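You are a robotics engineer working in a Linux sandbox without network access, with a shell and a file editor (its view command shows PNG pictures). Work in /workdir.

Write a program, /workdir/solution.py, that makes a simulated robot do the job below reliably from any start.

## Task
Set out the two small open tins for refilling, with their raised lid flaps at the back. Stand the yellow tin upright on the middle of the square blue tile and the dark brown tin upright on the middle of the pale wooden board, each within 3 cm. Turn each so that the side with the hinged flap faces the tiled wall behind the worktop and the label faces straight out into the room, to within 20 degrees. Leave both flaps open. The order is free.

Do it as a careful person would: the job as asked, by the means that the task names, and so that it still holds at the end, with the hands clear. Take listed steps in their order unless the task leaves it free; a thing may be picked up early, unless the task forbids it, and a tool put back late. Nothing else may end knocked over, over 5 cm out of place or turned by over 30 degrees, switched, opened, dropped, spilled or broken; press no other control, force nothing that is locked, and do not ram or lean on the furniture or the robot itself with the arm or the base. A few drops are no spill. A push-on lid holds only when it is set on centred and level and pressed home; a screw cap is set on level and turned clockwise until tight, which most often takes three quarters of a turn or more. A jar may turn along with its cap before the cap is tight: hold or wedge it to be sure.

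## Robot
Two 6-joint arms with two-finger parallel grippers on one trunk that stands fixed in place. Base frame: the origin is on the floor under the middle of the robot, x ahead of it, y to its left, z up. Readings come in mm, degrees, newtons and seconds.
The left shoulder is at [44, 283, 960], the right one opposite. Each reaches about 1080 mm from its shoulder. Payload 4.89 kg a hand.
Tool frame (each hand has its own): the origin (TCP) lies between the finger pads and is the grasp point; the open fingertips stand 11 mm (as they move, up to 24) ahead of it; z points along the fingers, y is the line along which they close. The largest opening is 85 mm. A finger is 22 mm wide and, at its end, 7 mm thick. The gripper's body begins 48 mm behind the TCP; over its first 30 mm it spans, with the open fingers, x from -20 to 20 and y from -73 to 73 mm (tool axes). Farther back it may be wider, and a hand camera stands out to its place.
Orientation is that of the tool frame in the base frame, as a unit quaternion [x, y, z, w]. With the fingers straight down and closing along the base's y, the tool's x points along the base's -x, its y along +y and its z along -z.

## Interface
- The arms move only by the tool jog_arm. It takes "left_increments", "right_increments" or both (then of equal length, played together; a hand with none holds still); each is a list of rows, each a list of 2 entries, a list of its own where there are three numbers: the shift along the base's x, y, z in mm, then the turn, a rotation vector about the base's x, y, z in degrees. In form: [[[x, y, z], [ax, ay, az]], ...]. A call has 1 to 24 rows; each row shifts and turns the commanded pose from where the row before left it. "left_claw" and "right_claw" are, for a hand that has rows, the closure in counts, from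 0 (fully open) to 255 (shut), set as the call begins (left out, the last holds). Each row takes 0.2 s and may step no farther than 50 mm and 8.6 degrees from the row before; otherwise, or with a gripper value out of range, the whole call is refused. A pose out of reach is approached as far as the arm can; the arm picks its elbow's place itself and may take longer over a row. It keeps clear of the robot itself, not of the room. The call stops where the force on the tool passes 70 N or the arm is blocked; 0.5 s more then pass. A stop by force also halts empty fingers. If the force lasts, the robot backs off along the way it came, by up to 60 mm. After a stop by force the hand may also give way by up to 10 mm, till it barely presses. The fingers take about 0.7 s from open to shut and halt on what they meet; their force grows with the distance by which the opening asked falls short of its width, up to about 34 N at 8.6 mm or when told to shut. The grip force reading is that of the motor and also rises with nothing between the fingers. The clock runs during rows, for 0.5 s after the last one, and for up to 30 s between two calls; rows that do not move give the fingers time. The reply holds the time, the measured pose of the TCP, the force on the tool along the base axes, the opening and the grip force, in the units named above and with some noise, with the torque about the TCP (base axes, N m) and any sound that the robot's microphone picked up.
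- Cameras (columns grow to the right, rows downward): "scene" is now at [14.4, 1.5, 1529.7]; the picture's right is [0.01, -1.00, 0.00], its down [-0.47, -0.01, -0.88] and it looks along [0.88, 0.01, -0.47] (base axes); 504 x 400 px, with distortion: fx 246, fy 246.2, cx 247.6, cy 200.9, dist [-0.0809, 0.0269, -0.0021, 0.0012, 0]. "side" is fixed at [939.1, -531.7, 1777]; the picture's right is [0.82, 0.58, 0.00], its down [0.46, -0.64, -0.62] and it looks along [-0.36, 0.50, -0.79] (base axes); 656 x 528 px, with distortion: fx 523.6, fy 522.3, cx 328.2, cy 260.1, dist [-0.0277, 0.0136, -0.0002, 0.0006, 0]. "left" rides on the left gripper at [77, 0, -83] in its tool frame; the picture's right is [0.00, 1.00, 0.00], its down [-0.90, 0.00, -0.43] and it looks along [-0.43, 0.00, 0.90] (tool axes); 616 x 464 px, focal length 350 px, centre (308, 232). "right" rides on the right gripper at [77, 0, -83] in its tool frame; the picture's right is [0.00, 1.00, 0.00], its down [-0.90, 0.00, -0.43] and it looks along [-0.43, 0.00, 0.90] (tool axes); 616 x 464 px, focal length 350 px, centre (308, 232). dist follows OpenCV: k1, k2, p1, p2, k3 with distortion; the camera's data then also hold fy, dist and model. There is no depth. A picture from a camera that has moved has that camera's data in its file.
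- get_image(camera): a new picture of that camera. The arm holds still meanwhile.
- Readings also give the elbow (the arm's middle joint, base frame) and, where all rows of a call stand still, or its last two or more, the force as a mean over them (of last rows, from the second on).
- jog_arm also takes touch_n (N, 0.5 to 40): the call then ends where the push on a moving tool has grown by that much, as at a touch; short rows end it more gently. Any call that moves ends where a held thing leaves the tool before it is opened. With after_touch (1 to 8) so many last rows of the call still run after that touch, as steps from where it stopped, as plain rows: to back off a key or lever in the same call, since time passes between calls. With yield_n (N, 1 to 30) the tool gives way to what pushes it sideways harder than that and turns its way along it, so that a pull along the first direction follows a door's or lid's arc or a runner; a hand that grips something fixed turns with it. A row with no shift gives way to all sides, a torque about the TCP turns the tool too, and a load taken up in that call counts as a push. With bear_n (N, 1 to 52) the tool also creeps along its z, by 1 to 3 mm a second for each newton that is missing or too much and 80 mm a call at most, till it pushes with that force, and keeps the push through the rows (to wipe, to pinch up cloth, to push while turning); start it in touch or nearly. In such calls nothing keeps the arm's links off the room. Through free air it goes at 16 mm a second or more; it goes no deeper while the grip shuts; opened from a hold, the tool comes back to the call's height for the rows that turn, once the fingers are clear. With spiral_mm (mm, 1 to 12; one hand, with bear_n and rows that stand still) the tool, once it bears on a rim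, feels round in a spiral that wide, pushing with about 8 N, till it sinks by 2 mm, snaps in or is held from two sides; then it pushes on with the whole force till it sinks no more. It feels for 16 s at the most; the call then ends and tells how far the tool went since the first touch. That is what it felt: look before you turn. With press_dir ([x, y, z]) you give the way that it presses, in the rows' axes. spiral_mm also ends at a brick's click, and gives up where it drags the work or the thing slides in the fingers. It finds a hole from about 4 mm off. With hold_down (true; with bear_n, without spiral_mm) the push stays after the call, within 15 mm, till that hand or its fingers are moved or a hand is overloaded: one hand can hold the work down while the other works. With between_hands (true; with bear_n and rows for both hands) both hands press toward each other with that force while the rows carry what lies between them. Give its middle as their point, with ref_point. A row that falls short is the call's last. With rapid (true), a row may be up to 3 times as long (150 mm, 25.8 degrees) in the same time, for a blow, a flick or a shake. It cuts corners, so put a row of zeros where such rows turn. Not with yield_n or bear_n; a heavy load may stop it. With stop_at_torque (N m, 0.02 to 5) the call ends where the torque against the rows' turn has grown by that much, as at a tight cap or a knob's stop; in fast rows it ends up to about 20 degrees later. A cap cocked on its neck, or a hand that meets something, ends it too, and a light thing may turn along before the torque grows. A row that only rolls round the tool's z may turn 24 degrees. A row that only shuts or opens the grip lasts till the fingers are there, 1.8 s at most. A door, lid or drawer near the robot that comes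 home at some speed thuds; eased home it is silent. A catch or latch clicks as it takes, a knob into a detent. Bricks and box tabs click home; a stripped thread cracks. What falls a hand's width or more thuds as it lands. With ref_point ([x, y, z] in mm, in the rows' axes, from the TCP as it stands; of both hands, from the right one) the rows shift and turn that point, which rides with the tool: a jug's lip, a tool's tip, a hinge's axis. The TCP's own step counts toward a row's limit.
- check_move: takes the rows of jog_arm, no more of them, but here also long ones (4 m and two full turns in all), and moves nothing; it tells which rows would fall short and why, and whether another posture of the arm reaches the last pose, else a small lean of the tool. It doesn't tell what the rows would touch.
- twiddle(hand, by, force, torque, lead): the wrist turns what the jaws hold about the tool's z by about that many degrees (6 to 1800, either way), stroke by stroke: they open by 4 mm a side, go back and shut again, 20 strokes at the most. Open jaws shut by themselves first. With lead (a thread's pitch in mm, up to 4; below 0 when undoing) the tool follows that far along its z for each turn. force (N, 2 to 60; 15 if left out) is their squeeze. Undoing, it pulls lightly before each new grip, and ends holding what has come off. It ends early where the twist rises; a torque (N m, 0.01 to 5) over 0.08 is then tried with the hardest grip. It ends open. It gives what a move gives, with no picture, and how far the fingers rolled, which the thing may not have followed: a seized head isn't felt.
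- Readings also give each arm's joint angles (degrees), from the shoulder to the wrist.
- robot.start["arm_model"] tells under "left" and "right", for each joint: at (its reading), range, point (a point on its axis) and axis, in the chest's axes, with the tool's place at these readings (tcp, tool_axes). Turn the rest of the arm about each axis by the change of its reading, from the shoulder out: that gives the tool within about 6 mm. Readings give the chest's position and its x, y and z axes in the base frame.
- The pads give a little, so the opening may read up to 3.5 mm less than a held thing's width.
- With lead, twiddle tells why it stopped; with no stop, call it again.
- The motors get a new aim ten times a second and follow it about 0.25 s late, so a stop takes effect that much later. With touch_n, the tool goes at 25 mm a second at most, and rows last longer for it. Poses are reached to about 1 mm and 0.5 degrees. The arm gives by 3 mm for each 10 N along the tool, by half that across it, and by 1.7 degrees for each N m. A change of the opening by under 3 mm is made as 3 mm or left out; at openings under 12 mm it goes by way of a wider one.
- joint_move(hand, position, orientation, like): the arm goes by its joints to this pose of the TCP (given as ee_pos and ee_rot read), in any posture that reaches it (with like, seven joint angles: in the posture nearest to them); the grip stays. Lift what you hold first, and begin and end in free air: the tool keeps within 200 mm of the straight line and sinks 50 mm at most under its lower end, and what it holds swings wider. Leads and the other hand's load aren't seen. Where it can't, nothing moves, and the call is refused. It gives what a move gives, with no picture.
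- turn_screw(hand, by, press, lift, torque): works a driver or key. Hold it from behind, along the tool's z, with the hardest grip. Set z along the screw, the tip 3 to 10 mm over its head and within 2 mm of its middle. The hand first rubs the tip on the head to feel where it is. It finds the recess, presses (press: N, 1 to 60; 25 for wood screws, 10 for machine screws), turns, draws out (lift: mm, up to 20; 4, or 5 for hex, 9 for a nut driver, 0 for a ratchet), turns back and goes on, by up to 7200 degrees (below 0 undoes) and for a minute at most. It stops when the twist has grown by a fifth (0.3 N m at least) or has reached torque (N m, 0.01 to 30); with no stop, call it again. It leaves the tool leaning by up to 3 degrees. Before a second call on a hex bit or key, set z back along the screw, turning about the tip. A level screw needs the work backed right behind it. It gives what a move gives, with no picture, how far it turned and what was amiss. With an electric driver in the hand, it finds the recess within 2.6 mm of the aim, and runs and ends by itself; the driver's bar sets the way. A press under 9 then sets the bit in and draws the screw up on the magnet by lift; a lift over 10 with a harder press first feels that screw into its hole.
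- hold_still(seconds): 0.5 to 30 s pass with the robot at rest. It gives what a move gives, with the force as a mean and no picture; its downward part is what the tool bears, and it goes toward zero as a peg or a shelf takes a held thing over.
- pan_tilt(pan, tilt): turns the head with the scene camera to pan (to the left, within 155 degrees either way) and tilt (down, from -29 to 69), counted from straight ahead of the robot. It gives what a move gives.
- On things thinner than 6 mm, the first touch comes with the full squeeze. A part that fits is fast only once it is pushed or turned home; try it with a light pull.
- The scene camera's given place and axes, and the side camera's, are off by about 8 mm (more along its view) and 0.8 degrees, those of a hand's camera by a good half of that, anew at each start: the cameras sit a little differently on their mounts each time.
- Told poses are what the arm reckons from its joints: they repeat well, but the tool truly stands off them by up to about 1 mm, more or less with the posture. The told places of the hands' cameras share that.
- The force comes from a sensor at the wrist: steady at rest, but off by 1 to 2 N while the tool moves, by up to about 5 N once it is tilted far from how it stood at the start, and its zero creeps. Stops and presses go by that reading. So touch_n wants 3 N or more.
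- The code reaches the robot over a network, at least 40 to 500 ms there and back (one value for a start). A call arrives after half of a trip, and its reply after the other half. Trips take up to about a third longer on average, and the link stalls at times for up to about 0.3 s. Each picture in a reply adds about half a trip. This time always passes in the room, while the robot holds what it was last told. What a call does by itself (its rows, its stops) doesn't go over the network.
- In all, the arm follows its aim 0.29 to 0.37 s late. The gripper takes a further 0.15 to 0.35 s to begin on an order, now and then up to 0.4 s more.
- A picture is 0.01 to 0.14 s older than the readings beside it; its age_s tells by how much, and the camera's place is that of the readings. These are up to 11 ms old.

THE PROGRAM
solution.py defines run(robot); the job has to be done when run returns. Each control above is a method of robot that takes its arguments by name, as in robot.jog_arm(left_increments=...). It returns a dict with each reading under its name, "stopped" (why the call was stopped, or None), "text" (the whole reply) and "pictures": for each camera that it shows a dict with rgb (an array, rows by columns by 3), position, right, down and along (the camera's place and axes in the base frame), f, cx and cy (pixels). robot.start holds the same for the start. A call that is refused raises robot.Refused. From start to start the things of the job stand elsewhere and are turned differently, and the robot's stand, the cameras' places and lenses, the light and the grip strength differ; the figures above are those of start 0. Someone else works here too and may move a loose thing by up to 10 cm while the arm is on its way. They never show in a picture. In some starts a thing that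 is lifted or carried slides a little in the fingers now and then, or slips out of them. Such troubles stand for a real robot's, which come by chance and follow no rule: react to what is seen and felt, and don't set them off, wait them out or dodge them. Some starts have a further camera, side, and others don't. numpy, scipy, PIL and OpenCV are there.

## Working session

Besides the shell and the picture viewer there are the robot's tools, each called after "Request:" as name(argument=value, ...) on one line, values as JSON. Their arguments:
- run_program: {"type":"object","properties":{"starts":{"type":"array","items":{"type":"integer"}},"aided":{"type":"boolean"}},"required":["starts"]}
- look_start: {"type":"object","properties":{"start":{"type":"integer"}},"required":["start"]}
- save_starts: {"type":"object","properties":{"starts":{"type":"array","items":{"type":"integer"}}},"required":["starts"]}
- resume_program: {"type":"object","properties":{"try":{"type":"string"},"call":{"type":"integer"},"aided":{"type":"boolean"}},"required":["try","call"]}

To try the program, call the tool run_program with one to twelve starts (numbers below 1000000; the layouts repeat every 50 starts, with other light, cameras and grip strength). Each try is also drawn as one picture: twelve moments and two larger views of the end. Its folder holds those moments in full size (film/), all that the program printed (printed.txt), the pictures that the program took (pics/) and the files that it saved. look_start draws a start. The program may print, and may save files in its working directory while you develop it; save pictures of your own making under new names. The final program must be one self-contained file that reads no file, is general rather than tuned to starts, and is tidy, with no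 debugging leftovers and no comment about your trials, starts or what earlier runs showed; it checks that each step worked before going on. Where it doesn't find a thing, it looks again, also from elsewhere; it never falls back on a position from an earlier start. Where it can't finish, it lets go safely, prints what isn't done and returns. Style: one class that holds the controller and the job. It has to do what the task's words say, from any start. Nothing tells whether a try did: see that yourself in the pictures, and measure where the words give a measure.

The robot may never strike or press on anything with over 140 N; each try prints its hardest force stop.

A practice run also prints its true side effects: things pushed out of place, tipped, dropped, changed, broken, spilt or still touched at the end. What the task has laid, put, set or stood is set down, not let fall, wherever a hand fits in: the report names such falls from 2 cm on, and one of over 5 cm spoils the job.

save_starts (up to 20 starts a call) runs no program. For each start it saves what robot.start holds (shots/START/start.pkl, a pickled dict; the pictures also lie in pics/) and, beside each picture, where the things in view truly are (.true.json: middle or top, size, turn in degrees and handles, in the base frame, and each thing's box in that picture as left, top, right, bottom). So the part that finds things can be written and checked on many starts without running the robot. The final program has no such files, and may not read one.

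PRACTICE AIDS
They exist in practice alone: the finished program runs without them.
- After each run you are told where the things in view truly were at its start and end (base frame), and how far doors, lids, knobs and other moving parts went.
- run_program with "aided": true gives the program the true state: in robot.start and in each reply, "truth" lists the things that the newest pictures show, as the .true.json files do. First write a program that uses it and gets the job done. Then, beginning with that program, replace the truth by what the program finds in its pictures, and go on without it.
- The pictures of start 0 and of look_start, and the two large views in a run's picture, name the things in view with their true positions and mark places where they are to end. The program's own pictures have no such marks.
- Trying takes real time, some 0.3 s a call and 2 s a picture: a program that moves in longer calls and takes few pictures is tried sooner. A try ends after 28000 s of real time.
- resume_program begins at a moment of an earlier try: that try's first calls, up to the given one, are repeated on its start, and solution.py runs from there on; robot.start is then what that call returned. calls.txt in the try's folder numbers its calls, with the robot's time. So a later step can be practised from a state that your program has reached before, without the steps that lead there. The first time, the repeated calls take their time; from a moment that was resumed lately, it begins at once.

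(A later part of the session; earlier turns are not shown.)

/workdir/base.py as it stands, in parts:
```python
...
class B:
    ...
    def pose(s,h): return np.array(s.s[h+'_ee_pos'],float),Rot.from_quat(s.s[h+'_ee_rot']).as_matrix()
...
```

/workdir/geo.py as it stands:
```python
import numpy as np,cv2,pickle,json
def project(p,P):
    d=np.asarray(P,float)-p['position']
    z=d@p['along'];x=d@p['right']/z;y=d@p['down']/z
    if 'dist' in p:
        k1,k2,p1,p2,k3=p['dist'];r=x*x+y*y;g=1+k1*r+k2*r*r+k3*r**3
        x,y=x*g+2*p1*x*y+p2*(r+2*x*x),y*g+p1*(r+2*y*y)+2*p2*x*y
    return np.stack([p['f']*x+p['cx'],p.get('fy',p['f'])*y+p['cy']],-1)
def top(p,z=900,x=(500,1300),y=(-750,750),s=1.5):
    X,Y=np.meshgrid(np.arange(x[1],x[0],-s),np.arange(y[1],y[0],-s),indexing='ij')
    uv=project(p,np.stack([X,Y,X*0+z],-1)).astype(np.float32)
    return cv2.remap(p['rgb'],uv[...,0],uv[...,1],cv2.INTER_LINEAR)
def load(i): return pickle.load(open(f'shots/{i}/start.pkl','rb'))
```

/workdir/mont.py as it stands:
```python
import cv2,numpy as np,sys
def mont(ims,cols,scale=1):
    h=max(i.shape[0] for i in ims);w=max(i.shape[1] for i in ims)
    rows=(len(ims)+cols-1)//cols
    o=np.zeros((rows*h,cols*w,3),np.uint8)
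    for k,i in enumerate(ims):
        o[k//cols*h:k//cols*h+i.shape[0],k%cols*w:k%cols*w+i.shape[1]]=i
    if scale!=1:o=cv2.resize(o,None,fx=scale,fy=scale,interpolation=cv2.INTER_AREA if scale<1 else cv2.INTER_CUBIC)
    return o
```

Request:
run_program(starts=[0], aided=true)

```text
start 0: the program ran to its end; ended at 22 s after 17 calls; force stops 0; side effects: none; picture: runs/003_start0/film.png
truly, at the start (base frame, mm): kitchen caddy middle [752.0, 382.0, 955.0], turned -74.0 degrees; floured board middle [751.0, 70.0, 906.0], turned -11.0 degrees; kitchen caddy middle [734.0, -373.0, 955.0], turned 127.0 degrees; tile trivet middle [901.0, -153.0, 906.0], turned -6.0 degrees; kitchen caddy lid middle [686.0, -409.0, 1056.0], turned to 105.0 degrees (shut 0.0, open 105.0); kitchen caddy lid middle [809.0, 398.0, 1056.0], turned to 105.0 degrees (shut 0.0, open 105.0); capsule coffee machine brew lever middle [913.0, 311.0, 1123.0], turned to -24.0 degrees (shut -24.0, open 24.0); gas cooker oven lamp button middle [609.0, -555.0, 822.0], slid to -0.0 (shut 0.0, open 4.0); capsule coffee machine power button middle [921.0, 377.0, 1128.0], slid to -0.0 (shut 0.0, open 4.0)
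truly, at the end (base frame, mm): kitchen caddy middle [752.0, 382.0, 955.0], turned -74.0 degrees; floured board middle [751.0, 70.0, 906.0], turned -11.0 degrees; kitchen caddy middle [734.0, -373.0, 955.0], turned 127.0 degrees; tile trivet middle [901.0, -153.0, 906.0], turned -6.0 degrees; kitchen caddy lid middle [686.0, -409.0, 1056.0], turned to 105.0 degrees (shut 0.0, open 105.0)
truly, parts that move: kitchen caddy lid turns from 0 (shut) to 105 (open) degrees: 105 at the start, 105 to 105 on the way, 105 at the end; kitchen caddy lid turns from 0 (shut) to 105 (open) degrees: 105 at the start, 105 to 105 on the way, 105 at the end; capsule coffee machine brew lever turns from -24 (shut) to 24 (open) degrees: -24 at the start, -24 to -24 on the way, -24 at the end; gas cooker oven lamp button slides from 0 (shut) to 4 (open) mm: -0 at the start, -0 to -0 on the way, -0 at the end; capsule coffee machine power button slides from 0 (shut) to 4 (open) mm: -0 at the start, -0 to -0 on the way, -0 at the end; capsule coffee machine lid turns from 0 (shut) to 80 (open) degrees: -0 at the start, -0 to -0 on the way, -0 at the end; kitchen caddy lid turns from 0 (shut) to 105 (open) degrees: 105 at the start, 105 to 105 on the way, 105 at the end
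ft_elbow: [-19.0, 404.3, 1376.9]
right_ee_pos: [479.8, -150.1, 1150.6]
right_ee_rot: [-0.707, 0.707, 0.0, 0.001]
right_wrist_force: [0.3, 0.1, -0.6]
right_mean force: [0.4, 0.14, -0.56]
right_torque: [0.0, 0.03, 0.01]
right_grip_width: 42.2
right_grasp_force: 0.2
right_joint angles: [17.2, -1.5, 0.0, 90.4, 89.0, 90.0, -72.8]
right_elbow: [46.9, -417.0, 1385.0]
chest position: [-0.1, -0.1, 960.1]
chest axes: [[1.0, 0.0, 0.0], [0.0, 1.0, 0.0], [0.0, 0.0, 1.0]]
head pan, tilt: [0.0, 38.1]
clock: 21.9
left_ee_pos: [480.3, 149.5, 1250.6]
left_ee_rot: [0.64, 0.641, -0.301, 0.298]
left_wrist_force: [0.6, -0.4, -0.1]
left_mean force: [0.67, -0.27, -0.07]
left_torque: [-0.05, 0.01, -0.05]
left_grip_width: 85.1
left_grasp_force: 0.0
left_joint angles: [-6.8, -10.9, 0.0, 94.6, 75.4, 40.4, -100.5]
left_elbow: [-19.0, 404.3, 1376.9]
right_ee_pos: [480.0, -150.1, 1150.5]
right_ee_rot: [0.707, 0.708, 0.004, 0.002]
right_wrist_force: [-0.1, -0.1, 0.2]
right_mean force: [0.02, -0.1, -0.01]
right_torque: [0.03, -0.02, 0.0]
right_grip_width: 0.0
right_grasp_force: 24.1
right_joint angles: [17.2, -1.8, 0.0, 90.8, 89.5, 90.1, 107.1]
right_elbow: [44.9, -416.9, 1385.2]
chest position: [-0.1, -0.1, 960.1]
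chest axes: [[1.0, 0.0, 0.0], [0.0, 1.0, 0.0], [0.0, 0.0, 1.0]]
head pan, tilt: [0.0, 38.1]
{'stopped': None, 'text': 'right hand would fall short: row 2 (row 2: joint 3 at its end (1 is at the shoulder); short by 259.0 mm and 0.0 degrees; no clear posture reaches the last pose from here)', 'right hand would fall short': 'row 2 (row 2: joint 3 at its end (1 is at the shoulder); short by 259.0 mm and 0.0 degrees; no clear posture reaches the last pose from here)', 'truth': [{'name': 'kitchen caddy', 'centre': [752.0, 382.0, 955.0], 'size': [105.0, 90.0, 110.0], 'yaw': -74.0, 'tilt': 0, 'foot_top_z': [900.0, 1010.0]}, {'name': 'floured board', 'centre': [751.0, 70.0, 906.0], 'size': [250.0, 200.0, 12.0], 'yaw': -11.0, 'tilt': 0, 'foot_top_z': [900.0, 912.0]}, {'name': 'kitchen caddy', 'centre': [734.0, -373.0, 955.0], 'size': [105.0, 90.0, 110.0], 'yaw': 127.0, 'tilt': 0, 'foot_top_z': [900.0, 1010.0]}, {'name': 'tile trivet', 'centre': [901.0, -153.0, 906.0], 'size': [150.0, 150.0, 12.0], 'yaw': -6.0, 'tilt': 0, 'foot_top_z': [900.0, 912.0]}, {'name': 'kitchen caddy lid', 'centre': [686.0, -409.0, 1056.0], 'handles': [[676.0, -417.0, 1106.0]], 'moves': 'turns', 'axis': [0.6, -0.8, 0.0], 'pivot': [698.0, -400.0, 1012.0], 'now': 105.0, 'shut_open': [0.0, 105.0]}], 'pictures': {}}
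```

```bash
cd /workdir; ls -R runs/003_start0 | head -60; head -24 runs/003_start0/printed.txt; cat runs/003_start0/calls.txt | cut -c1-200; python3 -c "
import pickle
from mont import *
L=pickle.load(open('runs/003_start0/log.pkl','rb'))
cv2.imwrite('v/a.png',mont([p['rgb'][...,::-1] for p in L],3))
"
```

```text
runs/003_start0:
calls.txt
film
film.png
log.pkl
pics
printed.txt
solution.py

runs/003_start0/film:
00_0s.png
01_0s.png
02_4s.png
03_4s.png
04_4s.png
05_4s.png
06_11s.png
07_11s.png
08_20s.png
09_20s.png
10_22s.png
11_22s.png

runs/003_start0/pics:
000_left.json
000_left.png
000_right.json
000_right.png
000_scene.json
000_scene.png
000_side.json
000_side.png
002_left.json
002_left.png
003_right.json
003_right.png
005_scene.json
005_scene.png
006_scene.json
006_scene.png
008_left.json
008_left.png
011_left.json
011_left.png
014_left.json
014_left.png
018_left.json
018_left.png
clock: 1.8
left_ee_pos: [600.0, 250.5, 1289.9]
left_ee_rot: [0.0, 0.985, 0.0, 0.174]
left_wrist_force: [0.4, 0.5, -0.7]
left_torque: [-0.05, -0.02, -0.05]
left_grip_width: 85.1
left_grasp_force: 0.0
left_joint angles: [4.4, -0.6, 0.0, 76.1, 95.5, 91.5, 4.1]
left_elbow: [55.0, 413.0, 1385.1]
right_ee_pos: [600.1, -279.4, 1290.5]
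right_ee_rot: [0.002, 0.985, 0.001, 0.174]
right_wrist_force: [-0.6, -0.2, -0.2]
right_torque: [0.01, -0.11, 0.0]
right_grip_width: 85.1
right_grasp_force: 0.1
right_joint angles: [0.8, -1.9, 0.0, 77.2, 95.3, 90.3, 0.9]
right_elbow: [46.1, -413.0, 1385.0]
left joints allow a turn about the tool's z of: [180.0, -170.0]
right joints allow a turn about the tool's z of: [170.0, -170.0]
chest position: [-0.1, -0.1, 960.1]
chest axes: [[1.0, 0.0, 0.0], [0.0, 1.0, 0.0], [0.0, 0.0, 1.0]]
head pan, tilt: [0.9, 28.1]
dict_keys(['stopped', 'text', 'clock', 'left_ee_pos', 'left_ee_rot', 'left_wrist_force', 'left_torque', 'left_grip_width', 'left_grasp_force', 'left_joint angles', 'left_elbow', 'right_ee_pos', 'right_ee_rot', 'right_wrist_force', 'right_torque', 'right_grip_width', 'right_grasp_force', 'right_joint angles', 'right_elbow', "left joints allow a turn about the tool's z of", "right joints allow a turn about the tool's z of", 'chest position', 'chest axes', 'head pan, tilt', 'truth', 'pictures']) dict_keys([])
clock: 3.5
1 1.8 s jog_arm
2 1.9 s get_image
3 2.2 s get_image
4 3.5 s pan_tilt
5 3.7 s get_image
6 3.9 s get_image
7 7.3 s jog_arm
8 7.4 s get_image
9 10.8 s jog_arm
10 10.9 s get_image
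11 12.7 s jog_arm
12 14.4 s hold_still
13 14.5 s get_image
14 20.3 s jog_arm
15 21.9 s hold_still
16 22.1 s get_image
17 22.3 s check_move
```

View /workdir/v/a.png

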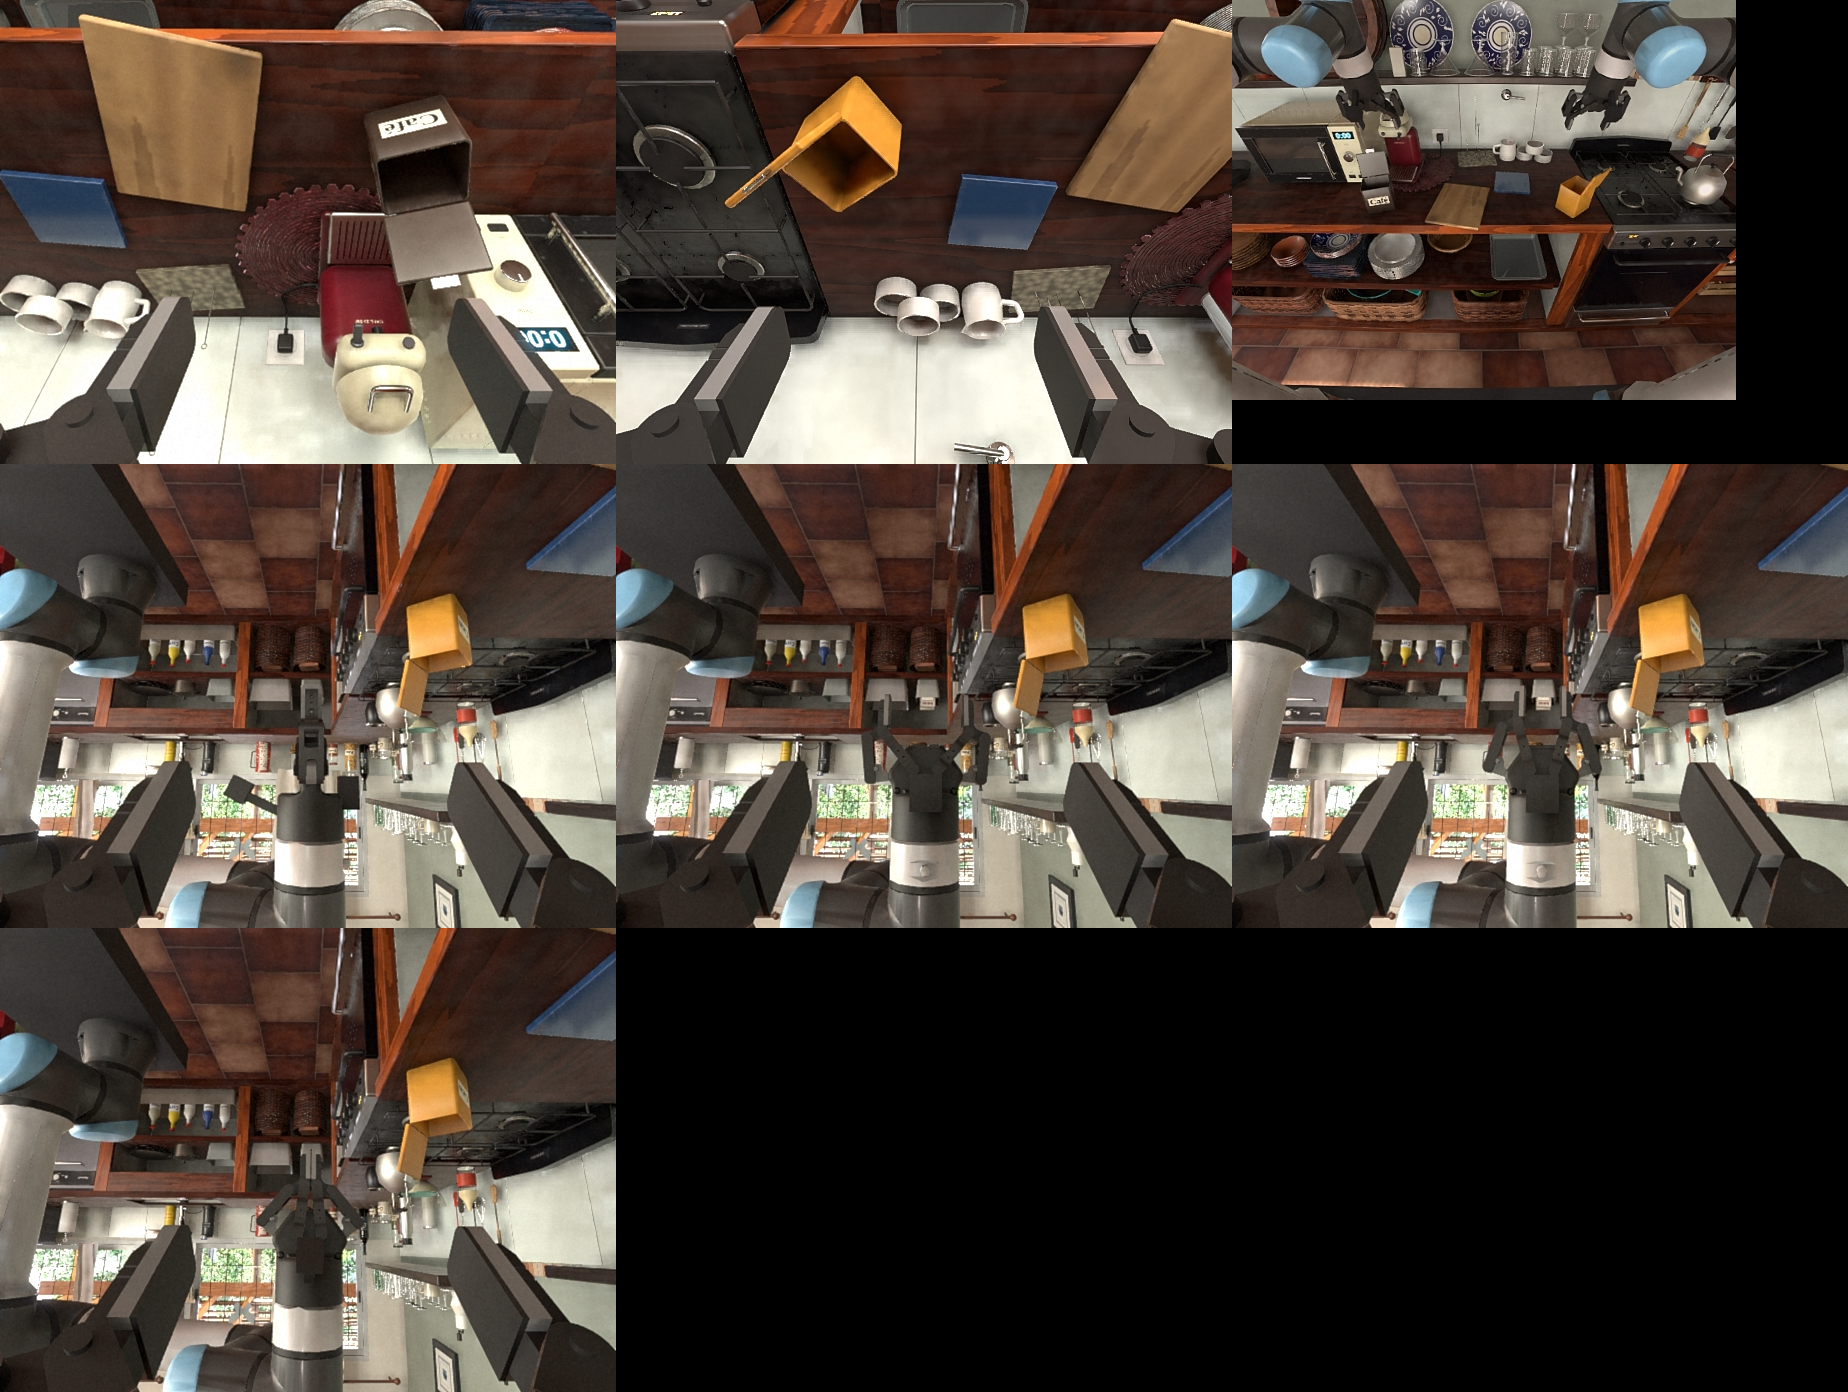

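```bash
cd /workdir; python3 -c "
import pickle
from mont import *
from geo import *
from scipy.spatial.transform import Rotation as Rot
L=pickle.load(open('runs/003_start0/log.pkl','rb'))
ims=[]
for p,ax in zip(L[3:],(0,1,1,1)):
    P=np.array(p['read']['right_ee_pos']);R=Rot.from_quat(p['read']['right_ee_rot']).as_matrix()
    s=.4
    Z,A=np.meshgrid(np.arange(-260,40,s),np.arange(-110,110,s),indexing='ij')
    uv=project(p,P+Z[...,None]*R[:,2]+A[...,None]*R[:,ax]).astype(np.float32)
    im=cv2.remap(p['rgb'],uv[...,0],uv[...,1],cv2.INTER_CUBIC)[...,::-1]
    im=(255*(im/255.)**.6).astype(np.uint8).copy()
    for z in range(-260,40,20):
        r=int((z+260)/s);cv2.line(im,(0,r),(1000,r),(0,255,0),1);cv2.putText(im,str(z),(0,r),0,.4,(0,0,255))
    for a in range(-100,110,20):
        c=int((a+110)/s);cv2.line(im,(c,0),(c,1000),(0,255,0),1);cv2.putText(im,str(a),(c,740),0,.4,(0,255,255))
    ims.append(im)
cv2.imwrite('v/a.png',mont([ims[0],ims[2],ims[3]],3))
"
```

```text
(no output)
```

View /workdir/v/a.png

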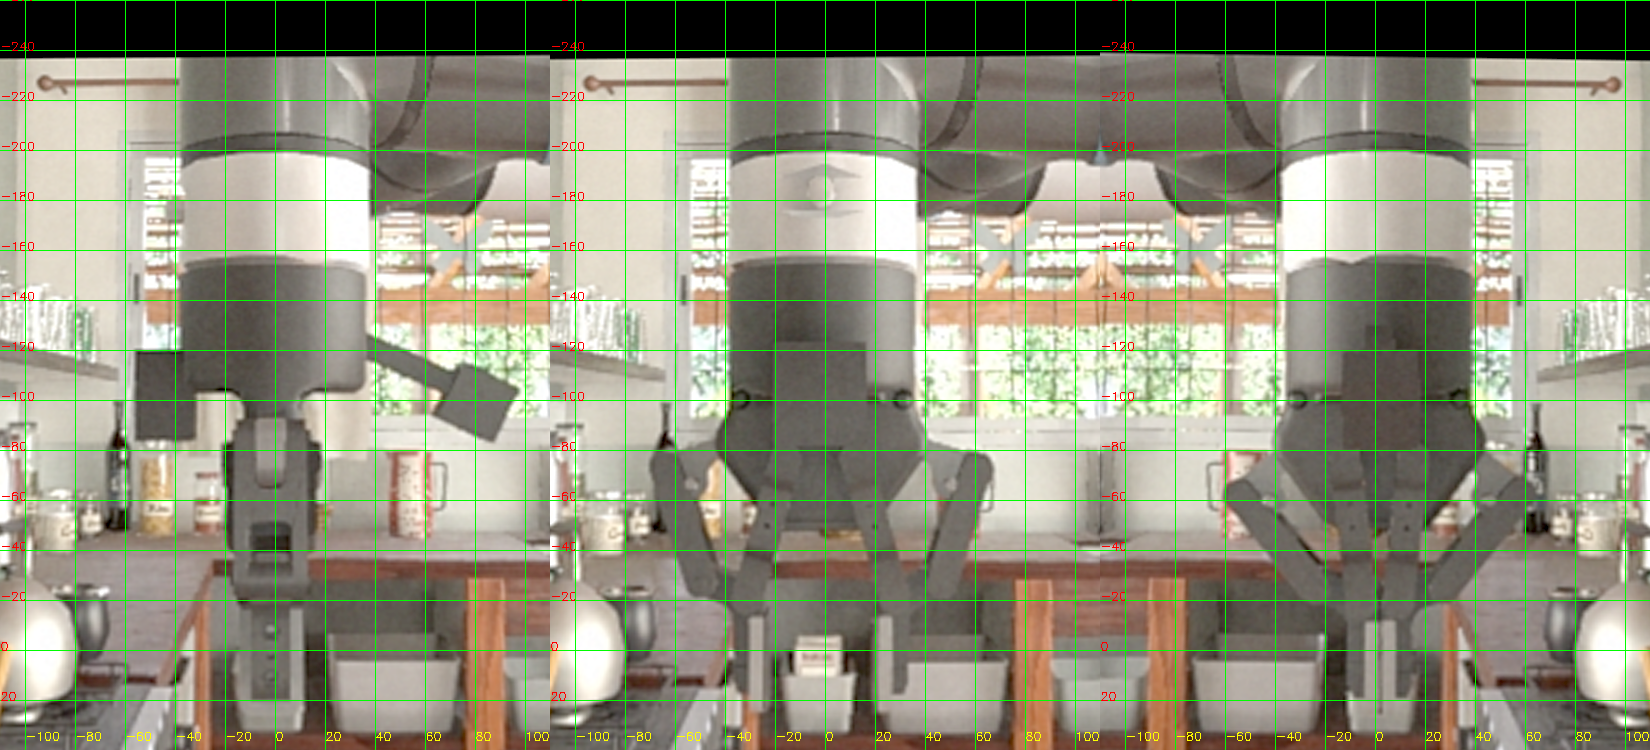

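```bash
cd /workdir; mkdir -p src; cat > src/head.py <<'E'
"""Stand two open tins on a tile and a board, with their flaps toward the wall.

A tin is wider than the jaws, so it is pinched by one wall at the rim. The hand
may lean within that wall's plane, which is how far places are reached.

Lengths are in mm and angles in degrees, in the base frame. The pose of a thing
is [x, y, z, heading]: the middle of its foot and, for a tin, the direction in
which its hinge lies. A tool pose is a pair (position, rotation matrix).
"""

from collections import namedtuple
from itertools import product

import cv2
import numpy as np
from scipy.spatial.transform import Rotation

Errand = namedtuple("Errand", "tin base hand")
Plan = namedtuple("Plan", "cost grip target carry")

ERRANDS = (Errand("yellow tin", "tile", "right"), Errand("brown tin", "board", "left"))

# The things. In a tin's own frame x points to the hinge and z up from the foot.
WORKTOP_Z = 900.0
SLAB_HALF = {"tile": (75.0, 75.0), "board": (125.0, 100.0)}
SLAB_THICKNESS = 12.0
TIN_DEPTH, TIN_WIDTH, TIN_HEIGHT = 45.0, 52.5, 110.0
FLAP_LENGTH, FLAP_LEAN = 90.0, 15.0
UP = np.array([0.0, 0.0, 1.0])

# The hand as balls (x, y, z, radius in the tool frame), with the jaws half open.
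HAND_BALLS = np.array(
    [[0, side * y, z, r] for side in (1, -1)
     for y, z, r in ((25, 13, 12), (26, -8, 13), (36, -32, 19), (50, -62, 19), (20, -85, 20))]
    + [[0, 0, z, 40] for z in (-135, -175, -215)]
    + [[25, 0, -115, 14], [55, 0, -113, 10], [80, 0, -98, 18], [-44, 0, -98, 18], [-44, 0, -110, 18]],
    dtype=float,
)
CLAW_HALF, CLAW_SHUT, CLAW_OPEN = 135, 255, 0
ROLL_LIMIT = 170.0
REACH_MARGIN = 10.0
CLEARANCE = 7.0

GRIP_DEPTH = 12.0      # of the TCP under the rim
HOVER = 48.0           # over the grip: the fingertips are then clear of the rim
CARRY_Z = WORKTOP_Z + 34.0
TRAVEL_Z = WORKTOP_Z + 265.0
FREE_STRIP = 215.0     # appliances stand farther than this behind the front edge
E
cat > src/geom.py <<'E'


# ---------------------------------------------------------------- geometry

def wrap(angle):
    return (angle + 180.0) % 360.0 - 180.0


def unit(vectors):
    return vectors / np.linalg.norm(vectors, axis=-1, keepdims=True)


def turn_about(axis, angles):
    """Rotation matrices about the axis 'x', 'y' or 'z', shaped like the angles."""
    angles = np.asarray(angles, dtype=float)
    matrices = Rotation.from_euler(axis, angles.reshape(-1, 1), degrees=True).as_matrix()
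    return matrices.reshape(angles.shape + (3, 3))


def place(poses, points):
    """Points (n, 3) of a thing's own frame in the base frame, for poses (..., 4)."""
    poses = np.asarray(poses, dtype=float)
    return points @ np.swapaxes(turn_about("z", poses[..., 3]), -1, -2) + poses[..., None, :3]


def tool_at(poses, grip):
    """Tool poses that hold a tin at these poses with this grip (both broadcast)."""
    turn = turn_about("z", poses[..., 3])
    return poses[..., :3] + (turn @ grip[0][..., None])[..., 0], turn @ grip[1]


def box_distance(points, middle, half):
    return np.linalg.norm(np.maximum(np.abs(points - middle) - half, 0.0), axis=-1)


def tin_distance(pose, points):
    """Distance of points from the four walls and the raised flap of a tin."""
    local = (points - pose[:3]) @ turn_about("z", pose[3])
    folded = np.concatenate([np.abs(local[..., :2]), local[..., 2:]], axis=-1)
    on_flap = (local - [TIN_DEPTH, 0, TIN_HEIGHT]) @ turn_about("y", FLAP_LEAN)
    waist, reach = TIN_HEIGHT / 2, FLAP_LENGTH / 2 + 5
    return np.minimum.reduce([
        box_distance(folded, [TIN_DEPTH, 0, waist], [1, TIN_WIDTH, waist]),
        box_distance(folded, [0, TIN_WIDTH, waist], [TIN_DEPTH, 1, waist]),
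        box_distance(on_flap, [0, 0, reach], [3, TIN_WIDTH, reach]),
    ])


def hand_balls(tool):
    return HAND_BALLS[:, :3] @ np.swapaxes(tool[1], -1, -2) + tool[0][..., None, :]


def hand_clearance(tool, tins):
    """Smallest gap between the hand and any of these tins, for each tool pose."""
    balls = hand_balls(tool)
    gaps = [(tin_distance(tin, balls) - HAND_BALLS[:, 3]).min(axis=-1) for tin in tins]
    return np.minimum.reduce(gaps + [np.full(balls.shape[:-2], np.inf)])


def tin_grips():
    """All wall pinches that clear the flap: positions and rotations in the tin's frame, and costs."""
    back, left = np.eye(3)[:2]
    walls = ((-(TIN_DEPTH - 1) * back, left, 0.0),
             ((TIN_WIDTH - 1) * left, back, 6.0),
             (-(TIN_WIDTH - 1) * left, back, 6.0))
    grips = []
    for (middle, along, balance), shift, lean, flip in product(
            walls, (-18, -9, 0, 9, 18), np.arange(-45, 46, 7.5), (1, -1)):
        sin, cos = np.sin(np.radians(lean)), np.cos(np.radians(lean))
        z, x = sin * along - cos * UP, flip * (cos * along + sin * UP)
        position = middle + shift * along + (TIN_HEIGHT - GRIP_DEPTH) * UP
        rotation = np.column_stack([x, np.cross(z, x), z])
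        rise = position + np.linspace(0, HOVER, 4)[:, None] * UP
        gap = hand_clearance((rise, rotation), [np.zeros(4)]).min()
        if gap >= CLEARANCE:
            cost = 0.3 * abs(lean) + 0.6 * abs(shift - balance) + 4.0 * max(0.0, 11.0 - gap)
            grips.append((position, rotation, cost))
    return tuple(np.array(column) for column in zip(*grips))


def polyline(corners, step=25.0, turn=6.0):
    """Evenly spaced poses along straight legs between these poses."""
    poses = [corners[0][None]]
    for start, end in zip(corners[:-1], corners[1:]):
        count = int(np.ceil(max(np.linalg.norm((end - start)[:3]) / step, abs(end[3] - start[3]) / turn)))
        poses.append(np.linspace(start, end, count + 1)[1:])
    return np.concatenate(poses)
E
cat > src/arm.py <<'E'

    # ------------------------------------------------------------ the arms' reach

    def measure_arm(self, hand):
        """Shoulder place and link lengths, from the robot's own arm model."""
        model = self.robot.start["arm_model"][hand]
        point, axis = np.array(model["point"]), np.array(model["axis"])

        def link(inner, outer):
            return np.linalg.norm(np.cross(point[outer] - point[inner], axis[1]))

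        return {
            "shoulder": point[0] + self.robot.start["chest position"],
            "offset": (point[6] - point[0]) @ axis[1],
            "length": link(1, 3) + link(3, 4),
            "wrist": abs((point[6] - point[5]) @ axis[5]),
            "tool": abs((model["tcp"] - point[5]) @ axis[6]),
        }

    def wrist_frame(self, hand, position, fingers):
        """Spare reach, and the tool's axes at zero wrist roll, for a TCP place and finger direction."""
        arm = self.arms[hand]
        wrist = position - arm["tool"] * fingers - arm["shoulder"]
        radius = np.maximum(np.hypot(wrist[..., 0], wrist[..., 1]), abs(arm["offset"]))
        bearing = np.arctan2(wrist[..., 1], wrist[..., 0]) - np.arcsin(arm["offset"] / radius)
        across = np.stack([-np.sin(bearing), np.cos(bearing), np.zeros_like(bearing)], axis=-1)
        ahead = unit(np.cross(fingers, across))
        span = np.linalg.norm(wrist - arm["wrist"] * ahead - arm["offset"] * across, axis=-1)
        axes = np.stack(np.broadcast_arrays(-ahead, np.cross(ahead, fingers), fingers), axis=-1)
        return arm["length"] - span, axes

    def reach(self, hand, tool):
        """Spare reach and wrist roll at these tool poses."""
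        spare, axes = self.wrist_frame(hand, tool[0], tool[1][..., 2])
        rolled = np.swapaxes(axes, -1, -2) @ tool[1]
        return spare, np.degrees(np.arctan2(rolled[..., 1, 0], rolled[..., 0, 0]))

    def sweep(self, hand, start, end, step=40.0, turn=6.5):
        """Tool path along a straight line, the wrist rolling the way that its joint allows."""
        rolls = [self.reach(hand, tool)[1] for tool in (start, end)]
        tilt = np.degrees(np.arccos(np.clip(start[1][:, 2] @ end[1][:, 2], -1, 1)))
        angle = np.hypot(tilt, rolls[1] - rolls[0])
        count = int(np.ceil(max(np.linalg.norm(end[0] - start[0]) / step, angle / turn, 1)))
        positions = np.linspace(start[0], end[0], count + 1)
        fingers = unit(np.linspace(start[1][:, 2], end[1][:, 2], count + 1))
        axes = self.wrist_frame(hand, positions, fingers)[1]
        return positions, axes @ turn_about("z", np.linspace(*rolls, count + 1))
E
cat > src/plan.py <<'E'

    # ------------------------------------------------------------ planning

    def other_tins(self, errand):
        return [self.things[e.tin] for e in ERRANDS if e != errand and e.tin in self.things]

    def gateway(self, errand, pose, grip):
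        """A tool pose over the flaps from which a free straight line leads to the hover over a grip."""
        position, rotation = tool_at(pose, grip)
        hover = (position + HOVER * UP, rotation)
        home = unit((self.arms[errand.hand]["shoulder"] - position) * [1, 1, 0])
        ways = product((0, 30, 60, 90, 120, 160), (0, 50, -50, 100, -100, 150, -150))
        for back, aside in sorted(ways, key=lambda way: np.hypot(*way)):
            top = position + back * home + aside * np.cross(UP, home)
            top[2] = TRAVEL_Z
            line = (np.linspace(top, hover[0], 12), rotation)
            spare, roll = self.reach(errand.hand, line)
            gap = hand_clearance(line, [pose] + self.other_tins(errand))
            if (spare.min() >= REACH_MARGIN and np.abs(roll).max() <= ROLL_LIMIT
                    and np.ptp(roll) < 90 and gap.min() >= CLEARANCE):
                return top, rotation
        return None

    def carry_routes(self, start, target):
        """Tin paths at carrying height, each with a cost. Long ones keep to the free front strip."""
        short = wrap(target[3] - start[3])
        nearest = np.clip(min(start[0], target[0]), self.front + 95, self.front + 135)
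        for swing in (short, short - 360 * np.sign(short))[:1 + (abs(short) > 120)]:
            first = np.array([start[0], start[1], CARRY_Z, start[3]])
            last = np.array([target[0], target[1], CARRY_Z, start[3] + swing])
            extra = 0.05 * abs(swing)
            if np.hypot(*(last - first)[:2]) < 110 or max(start[0], target[0]) < self.front + 135:
                yield extra, polyline([first, last])
            elif start[0] > target[0] + 40 and abs(start[1] - target[1]) < 260:
                yield extra, polyline([first, last])
            for lane, detour in ((nearest, 4.0), (self.front + 90, 8.0)):
                corners = [first, np.r_[lane, first[1:]], np.r_[lane, last[1:]], last]
                yield extra + detour, polyline(corners)

    def plan_move(self, errand, start, target):
        """The cheapest grip and route that take the tin from start to target in one go, or None."""
        positions, rotations, costs = self.grips
        others = self.other_tins(errand)
        options = []
        for extra, route in self.carry_routes(start, target):
            if any(tin_distance(tin, place(route, TIN_OUTLINE)).min() < 2 * CLEARANCE for tin in others):
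                continue
            ends = np.array([start, target])
            poses = np.concatenate([ends[:1] + [0, 0, HOVER, 0], ends[:1], route,
                                    ends[1:], ends[1:] + [0, 0, HOVER, 0]])
            tool = tool_at(poses[None], (positions[:, None], rotations[:, None]))
            spare, roll = self.reach(errand.hand, tool)
            spare = spare.min(axis=1)
            roll = np.abs(np.unwrap(roll, period=360, axis=1)).max(axis=1)
            for index in np.flatnonzero((spare >= REACH_MARGIN) & (roll <= ROLL_LIMIT)):
                path = (tool[0][index], tool[1][index])
                gap = hand_clearance(path, others).min()
                depth = (hand_balls(path)[..., 0] + HAND_BALLS[:, 3]).max(axis=1)
                intrusion = (depth - np.maximum(self.front + FREE_STRIP, poses[:, 0] + 60)).max()
                if gap >= 2 * CLEARANCE:
                    cost = (costs[index] + extra + 0.5 * max(0.0, 35 - spare[index]) + max(0.0, intrusion)
                            + 0.5 * max(0.0, roll[index] - 150) + 0.5 * max(0.0, 35 - gap))
                    options.append(Plan(cost, (positions[index], rotations[index]), target, route))
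        for plan in sorted(options, key=lambda option: option.cost)[:12]:
            if all(self.gateway(errand, pose, plan.grip) is not None for pose in (start, target)):
                return plan
        return None

    def resting_places(self, errand):
        """Places near the front where the tin can stand flat for a change of grip."""
        tin, base = self.things[errand.tin], self.things[errand.base]
        spots = [self.goal(errand)[:3]]
        low, high = sorted((tin[1], base[1]))
        for depth, y in product((95, 135), np.arange(low, high + 250, 35.0)):
            spot = np.array([self.front + depth, y, WORKTOP_Z])
            if all(box_distance((spot - self.things[name][:3]) @ turn_about("z", self.things[name][3]),
                                0, half + (0,)) > 80 for name, half in SLAB_HALF.items()):
                spots.append(spot)
        spots.sort(key=lambda spot: np.linalg.norm(spot - tin[:3]) + np.linalg.norm(spot - base[:3]))
        return spots[:4]

    def plan(self, errand):
        """The next move of a tin: to its goal, or else to where a better grip can be taken."""
        start, goal = self.things[errand.tin], self.goal(errand)
        best = self.plan_move(errand, start, goal)
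        best_cost = best.cost if best else np.inf
        if best_cost < REGRIP_COST:
            return best
        for spot, swing in product(self.resting_places(errand), (0, 60, -60, 110, -110)):
            rest = np.r_[spot, goal[3] + swing]
            first = self.plan_move(errand, start, rest)
            second = first and self.plan_move(errand, rest, goal)
            if second and first.cost + second.cost + REGRIP_COST / 2 < best_cost:
                best, best_cost = first, first.cost + second.cost + REGRIP_COST / 2
        return best

    def goal(self, errand):
        return np.r_[self.things[errand.base][:2], WORKTOP_Z + SLAB_THICKNESS, self.wall_heading]
E
cat > plantest.py <<'E'
import json,pickle,time,sys,types
src=open('src/head.py').read()+'''
REGRIP_COST=60.
'''+open('src/geom.py').read()+'''
TIN_OUTLINE=np.array([[a,b,z] for a,z in((-45,5),(-45,105),(0,105),(45,5),(45,105),(57,155),(68,197)) for b in(-52,0,52)],float)
class T:
'''+open('src/arm.py').read()+open('src/plan.py').read()
exec(src)
t=T();t.robot=types.SimpleNamespace(start=pickle.load(open('shots/0/start.pkl','rb')))
t.arms={h:t.measure_arm(h) for h in('left','right')};print(t.arms)
t.grips=tin_grips();print(len(t.grips[0]))
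for h in('left','right'):
    s=t.robot.start;print(t.reach(h,(np.array(s[h+'_ee_pos']),Rotation.from_quat(s[h+'_ee_rot']).as_matrix())),s[h+'_joint angles'])
t.wall_heading=0
E685={}
def desc(g): return 'p%s lean %.0f camx %s'%(g[0][:2].round(),np.degrees(np.arccos(-g[1][2,2]))*np.sign(g[1][0,2]+g[1][1,2]),g[1][:2,0].round(1))
for i in range(30):
    th=[];front=None
    for c in('scene','side'):
        for x in json.load(open(f'shots/{i}/pics/000_{c}.true.json'))['things']:
            if 'lamp' in x['name']: front=x['centre'][0]+26
            if 'lever' in x['name']: front=x['centre'][0]-278
            if 'size' in x and c=='scene': th.append(x)
    t.front=front or 685
    P=lambda x,o:np.array([x['centre'][0],x['centre'][1],900,wrap(x['yaw']+o)])
    t.things={'brown tin':P(th[0],90),'board':P(th[1],0),'yellow tin':P(th[2],90),'tile':P(th[3],0)}
    for e in ERRANDS:
        for k in range(3):
            t0=time.time();p=t.plan(e);dt=time.time()-t0
            if p is None: print(i,e.tin,t.things[e.tin],'NO PLAN',t.goal(e));break
            print(i,t.front,e.tin,t.things[e.tin],'->',p.target.round(),'cost %.0f'%p.cost,desc(p.grip),len(p.carry),'%.1fs'%dt)
            t.things[e.tin]=p.target
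            if np.allclose(p.target,t.goal(e)):break
E
python3 plantest.py
```

```text
{'left': {'shoulder': array([ 59.9, 419.9, 960.1]), 'offset': np.float64(-134.10881), 'length': np.float64(816.965762417312), 'wrist': np.float64(99.99603999999997), 'tool': np.float64(242.08066000000002)}, 'right': {'shoulder': array([  59.9, -420.1,  960.1]), 'offset': np.float64(134.24586), 'length': np.float64(817.0039092650254), 'wrist': np.float64(99.97749000000006), 'tool': np.float64(241.95863)}}
174
(np.float64(198.55903249777828), np.float64(-6.615966623148526)) [6.6, -2.3, 0.0, 81.8, 79.4, 89.9, 6.6]
(np.float64(230.0179383402202), np.float64(1.683088842670176)) [1.5, 0.8, 0.0, 88.2, 89.0, 89.9, 1.7]
0 635.0 yellow tin [ 734. -373.  900. -143.] -> [ 901. -153.  912.    0.] cost 17 p[-44.   0.] lean 15 camx [-0. -1.] 32 0.0s
0 635.0 brown tin [752. 382. 900.  16.] -> [751.  70. 912.   0.] cost 1 p[-44.   0.] lean 0 camx [0. 1.] 14 0.1s
1 685.0 yellow tin [ 889. -444.  900.   -1.] -> [ 920. -209.  912.    0.] cost 10 p[  9. -52.] lean 15 camx [-1. -0.] 18 0.0s
1 685.0 brown tin [756. 375. 900. -77.] -> [860.  20. 912.   0.] cost 14 p[ 9. 52.] lean 15 camx [-1. -0.] 21 0.0s
2 585.0 yellow tin [ 696. -380.  900.  -82.] -> [ 886. -376.  912.    0.] cost 8 p[-44.   0.] lean 0 camx [-0. -1.] 23 0.0s
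2 585.0 brown tin [665. 400. 900.  47.] -> [788.  10. 912.   0.] cost 6 p[-44.   0.] lean 0 camx [0. 1.] 23 0.0s
3 yellow tin [ 909. -391.  900. -174.] NO PLAN [ 751. -205.  912.    0.]
3 635.0 brown tin [752. 276. 900. 112.] -> [810.  20. 912.   0.] cost 10 p[-44.   0.] lean 0 camx [0. 1.] 23 0.0s
4 685.0 yellow tin [ 927. -395.  900.  -10.] -> [ 858. -207.  912.    0.] cost 2 p[-44.   0.] lean 0 camx [0. 1.] 10 0.0s
4 685.0 brown tin [752. 219. 900. 171.] -> [860.  20. 912.   0.] cost 19 p[-44.   0.] lean -23 camx [0.  0.9] 36 0.0s
5 685 yellow tin [ 990. -371.  900.  -92.] -> [ 802. -370.  912.    0.] cost 14 p[-44.   0.] lean 30 camx [-0.  -0.9] 17 0.0s
5 685 brown tin [815. 341. 900.  47.] -> [903. -10. 912.   0.] cost 17 p[ 9. 52.] lean 30 camx [-0.9 -0. ] 20 0.0s
6 685 yellow tin [ 784. -438.  900.   12.] -> [ 996. -282.  912.    0.] cost 15 p[  9. -52.] lean 30 camx [-0.9 -0. ] 17 0.0s
6 685 brown tin [768. 343. 900. 174.] -> [860.  20. 912.   0.] cost 19 p[-44.   0.] lean -23 camx [0.  0.9] 35 0.0s
7 685 yellow tin [ 954. -323.  900.   95.] -> [ 928. -169.  912.    0.] cost 29 p[ 9. 52.] lean 23 camx [-0.9 -0. ] 28 0.0s
7 685 brown tin [755. 323. 900.  76.] -> [860.  20. 912.   0.] cost 14 p[ 9. 52.] lean 15 camx [-1. -0.] 19 0.0s
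8 685.0 yellow tin [ 784. -420.  900.  139.] -> [ 845. -188.  912.    0.] cost 11 p[-44.   0.] lean 0 camx [0. 1.] 28 0.0s
8 685.0 brown tin [821. 230. 900.  97.] -> [860.  20. 912.   0.] cost 15 p[ 9. 52.] lean 15 camx [-1. -0.] 21 0.0s
9 685.0 yellow tin [ 897. -455.  900.  175.] -> [ 778. -245.  912.    0.] cost 86 p[-9. 52.] lean 0 camx [-1. -0.] 38 0.7s
9 685.0 brown tin [745. 215. 900. -15.] -> [860. -30. 912.   0.] cost 13 p[ 9. 52.] lean 23 camx [-0.9 -0. ] 17 0.0s
10 685 yellow tin [ 899. -453.  900. -158.] -> [ 920. -276.  912.    0.] cost 55 p[-44.   0.] lean 45 camx [-0.  -0.7] 36 0.0s
10 685 brown tin [ 750.  322.  900. -125.] -> [860.  20. 912.   0.] cost 17 p[ 9. 52.] lean 15 camx [-1. -0.] 28 0.0s
11 685.0 yellow tin [ 757. -485.  900.  -35.] -> [ 855. -256.  912.    0.] cost 6 p[-44.   0.] lean 0 camx [0. 1.] 15 0.0s
11 685.0 brown tin [798. 222. 900.  72.] -> [860. -30. 912.   0.] cost 16 p[ 9. 52.] lean 23 camx [-0.9 -0. ] 16 0.0s
12 635.0 yellow tin [ 864. -418.  900. -175.] -> [ 732. -238.  912.    0.] cost 70 p[ -9. -52.] lean 0 camx [-1. -0.] 31 1.0s
12 635.0 brown tin [727. 311. 900. -42.] -> [810. -30. 912.   0.] cost 9 p[-44.   0.] lean -8 camx [0. 1.] 20 0.0s
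13 685 yellow tin [ 848. -399.  900.  -92.] -> [ 966. -209.  912.    0.] cost 19 p[  0. -52.] lean 23 camx [-0.9 -0. ] 25 0.0s
13 685 brown tin [794. 411. 900.  43.] -> [860.  20. 912.   0.] cost 12 p[ 9. 52.] lean 15 camx [-1. -0.] 20 0.0s
14 685.0 yellow tin [ 797. -455.  900.  -29.] -> [ 924. -251.  912.    0.] cost 12 p[  9. -52.] lean 15 camx [-1. -0.] 16 0.0s
14 685.0 brown tin [777. 239. 900. -63.] -> [860. -30. 912.   0.] cost 16 p[ 9. 52.] lean 23 camx [-0.9 -0. ] 17 0.0s
15 585.0 yellow tin [ 869. -327.  900.   -1.] -> [ 717. -212.  912.    0.] cost 0 p[-44.   0.] lean 0 camx [0. 1.] 9 0.1s
15 585.0 brown tin [674. 334. 900.  60.] -> [760.  20. 912.   0.] cost 7 p[-44.   0.] lean 0 camx [0. 1.] 19 0.0s
16 685 yellow tin [ 751. -383.  900.  -41.] -> [ 958. -338.  912.    0.] cost 15 p[ 9. 52.] lean 23 camx [-0.9 -0. ] 18 0.0s
16 685 brown tin [ 766.  193.  900. -148.] -> [824. -16. 912.   0.] cost 17 p[-44.   0.] lean -8 camx [-0. -1.] 29 0.0s
17 635.0 yellow tin [ 858. -494.  900. -116.] -> [ 921. -244.  912.    0.] cost 16 p[  9. -52.] lean 15 camx [-1. -0.] 32 0.0s
17 635.0 brown tin [766. 284. 900.  61.] -> [810. -30. 912.   0.] cost 10 p[-44.   0.] lean -8 camx [0. 1.] 16 0.0s
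18 yellow tin [ 911. -242.  900. -176.] NO PLAN [ 727. -213.  912.    0.]
18 635.0 brown tin [689. 325. 900. -16.] -> [810.  20. 912.   0.] cost 5 p[-44.   0.] lean 0 camx [0. 1.] 20 0.0s
19 685 yellow tin [ 947. -378.  900.  -52.] -> [ 961. -197.  912.    0.] cost 17 p[  9. -52.] lean 23 camx [-0.9 -0. ] 22 0.0s
19 685 brown tin [809. 231. 900.  64.] -> [860.  20. 912.   0.] cost 14 p[ 9. 52.] lean 15 camx [-1. -0.] 15 0.0s
20 685 yellow tin [ 656. -336.  900.  -26.] -> [ 861. -197.  912.    0.] cost 5 p[-44.   0.] lean 0 camx [0. 1.] 16 0.0s
20 685 brown tin [715. 225. 900. 164.] -> [760.  20. 912.   0.] cost 8 p[-44.   0.] lean 0 camx [0. 1.] 29 0.1s
21 685 yellow tin [ 924. -378.  900. -120.] -> [ 937. -209.  912.    0.] cost 22 p[-44.   0.] lean 38 camx [-0.  -0.8] 31 0.0s
21 685 brown tin [782. 319. 900. -71.] -> [884. -15. 912.   0.] cost 17 p[ 9. 52.] lean 23 camx [-0.9 -0. ] 20 0.0s
22 yellow tin [ 969. -372.  900. -169.] NO PLAN [ 800. -259.  912.    0.]
22 685 brown tin [778. 397. 900. -22.] -> [806.  44. 912.   0.] cost 1 p[-44.   0.] lean 0 camx [0. 1.] 16 0.0s
23 635.0 yellow tin [ 814. -512.  900.  -85.] -> [ 738. -328.  912.    0.] cost 4 p[-44.   0.] lean 0 camx [-0. -1.] 16 0.0s
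23 635.0 brown tin [764. 184. 900.  97.] -> [777. -52. 912.   0.] cost 11 p[-44.   0.] lean -8 camx [0. 1.] 19 0.0s
24 yellow tin [ 983. -384.  900. -143.] NO PLAN [ 860. -210.  912.    0.]
24 685 brown tin [ 799.  377.  900. -109.] -> [824.  10. 912.   0.] cost 12 p[-44.   0.] lean -8 camx [-0. -1.] 21 0.0s
25 685.0 yellow tin [ 838. -417.  900. -170.] -> [ 820. -382.  900.    0.] cost 58 p[-44.   0.] lean 0 camx [-0. -1.] 30 0.7s
25 685.0 yellow tin [ 820. -382.  900.    0.] -> [ 986. -185.  912.    0.] cost 15 p[  9. -52.] lean 30 camx [-0.9 -0. ] 16 0.0s
25 685.0 brown tin [761. 337. 900. 165.] -> [860.  20. 912.   0.] cost 19 p[-44.   0.] lean -23 camx [0.  0.9] 34 0.0s
26 685 yellow tin [ 748. -375.  900.  156.] -> [ 968. -241.  912.    0.] cost 39 p[  9. -52.] lean 23 camx [-0.9 -0. ] 37 0.0s
26 685 brown tin [ 733.  372.  900. -177.] -> [833.  28. 912.   0.] cost 15 p[-44.   0.] lean -8 camx [-0. -1.] 36 0.0s
27 685 yellow tin [ 798. -430.  900.  -47.] -> [ 993. -341.  912.    0.] cost 17 p[ 9. 52.] lean 30 camx [-0.9 -0. ] 17 0.0s
27 685 brown tin [812. 383. 900. 141.] -> [841.  -2. 912.   0.] cost 16 p[-44.   0.] lean -15 camx [0. 1.] 27 0.0s
28 685 yellow tin [ 922. -378.  900.    6.] -> [ 803. -200.  912.    0.] cost 0 p[-44.   0.] lean 0 camx [0. 1.] 10 0.1s
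28 685 brown tin [ 746.  324.  900. -100.] -> [804.  19. 912.   0.] cost 5 p[-44.   0.] lean 0 camx [-0. -1.] 18 0.0s
29 685.0 yellow tin [ 886. -430.  900.   -6.] -> [ 880. -220.  912.    0.] cost 4 p[-44.   0.] lean 0 camx [0. 1.] 16 0.0s
29 685.0 brown tin [758. 380. 900.  63.] -> [924.  -7. 912.   0.] cost 20 p[ 0. 52.] lean 30 camx [-0.9 -0. ] 24 0.0s
```

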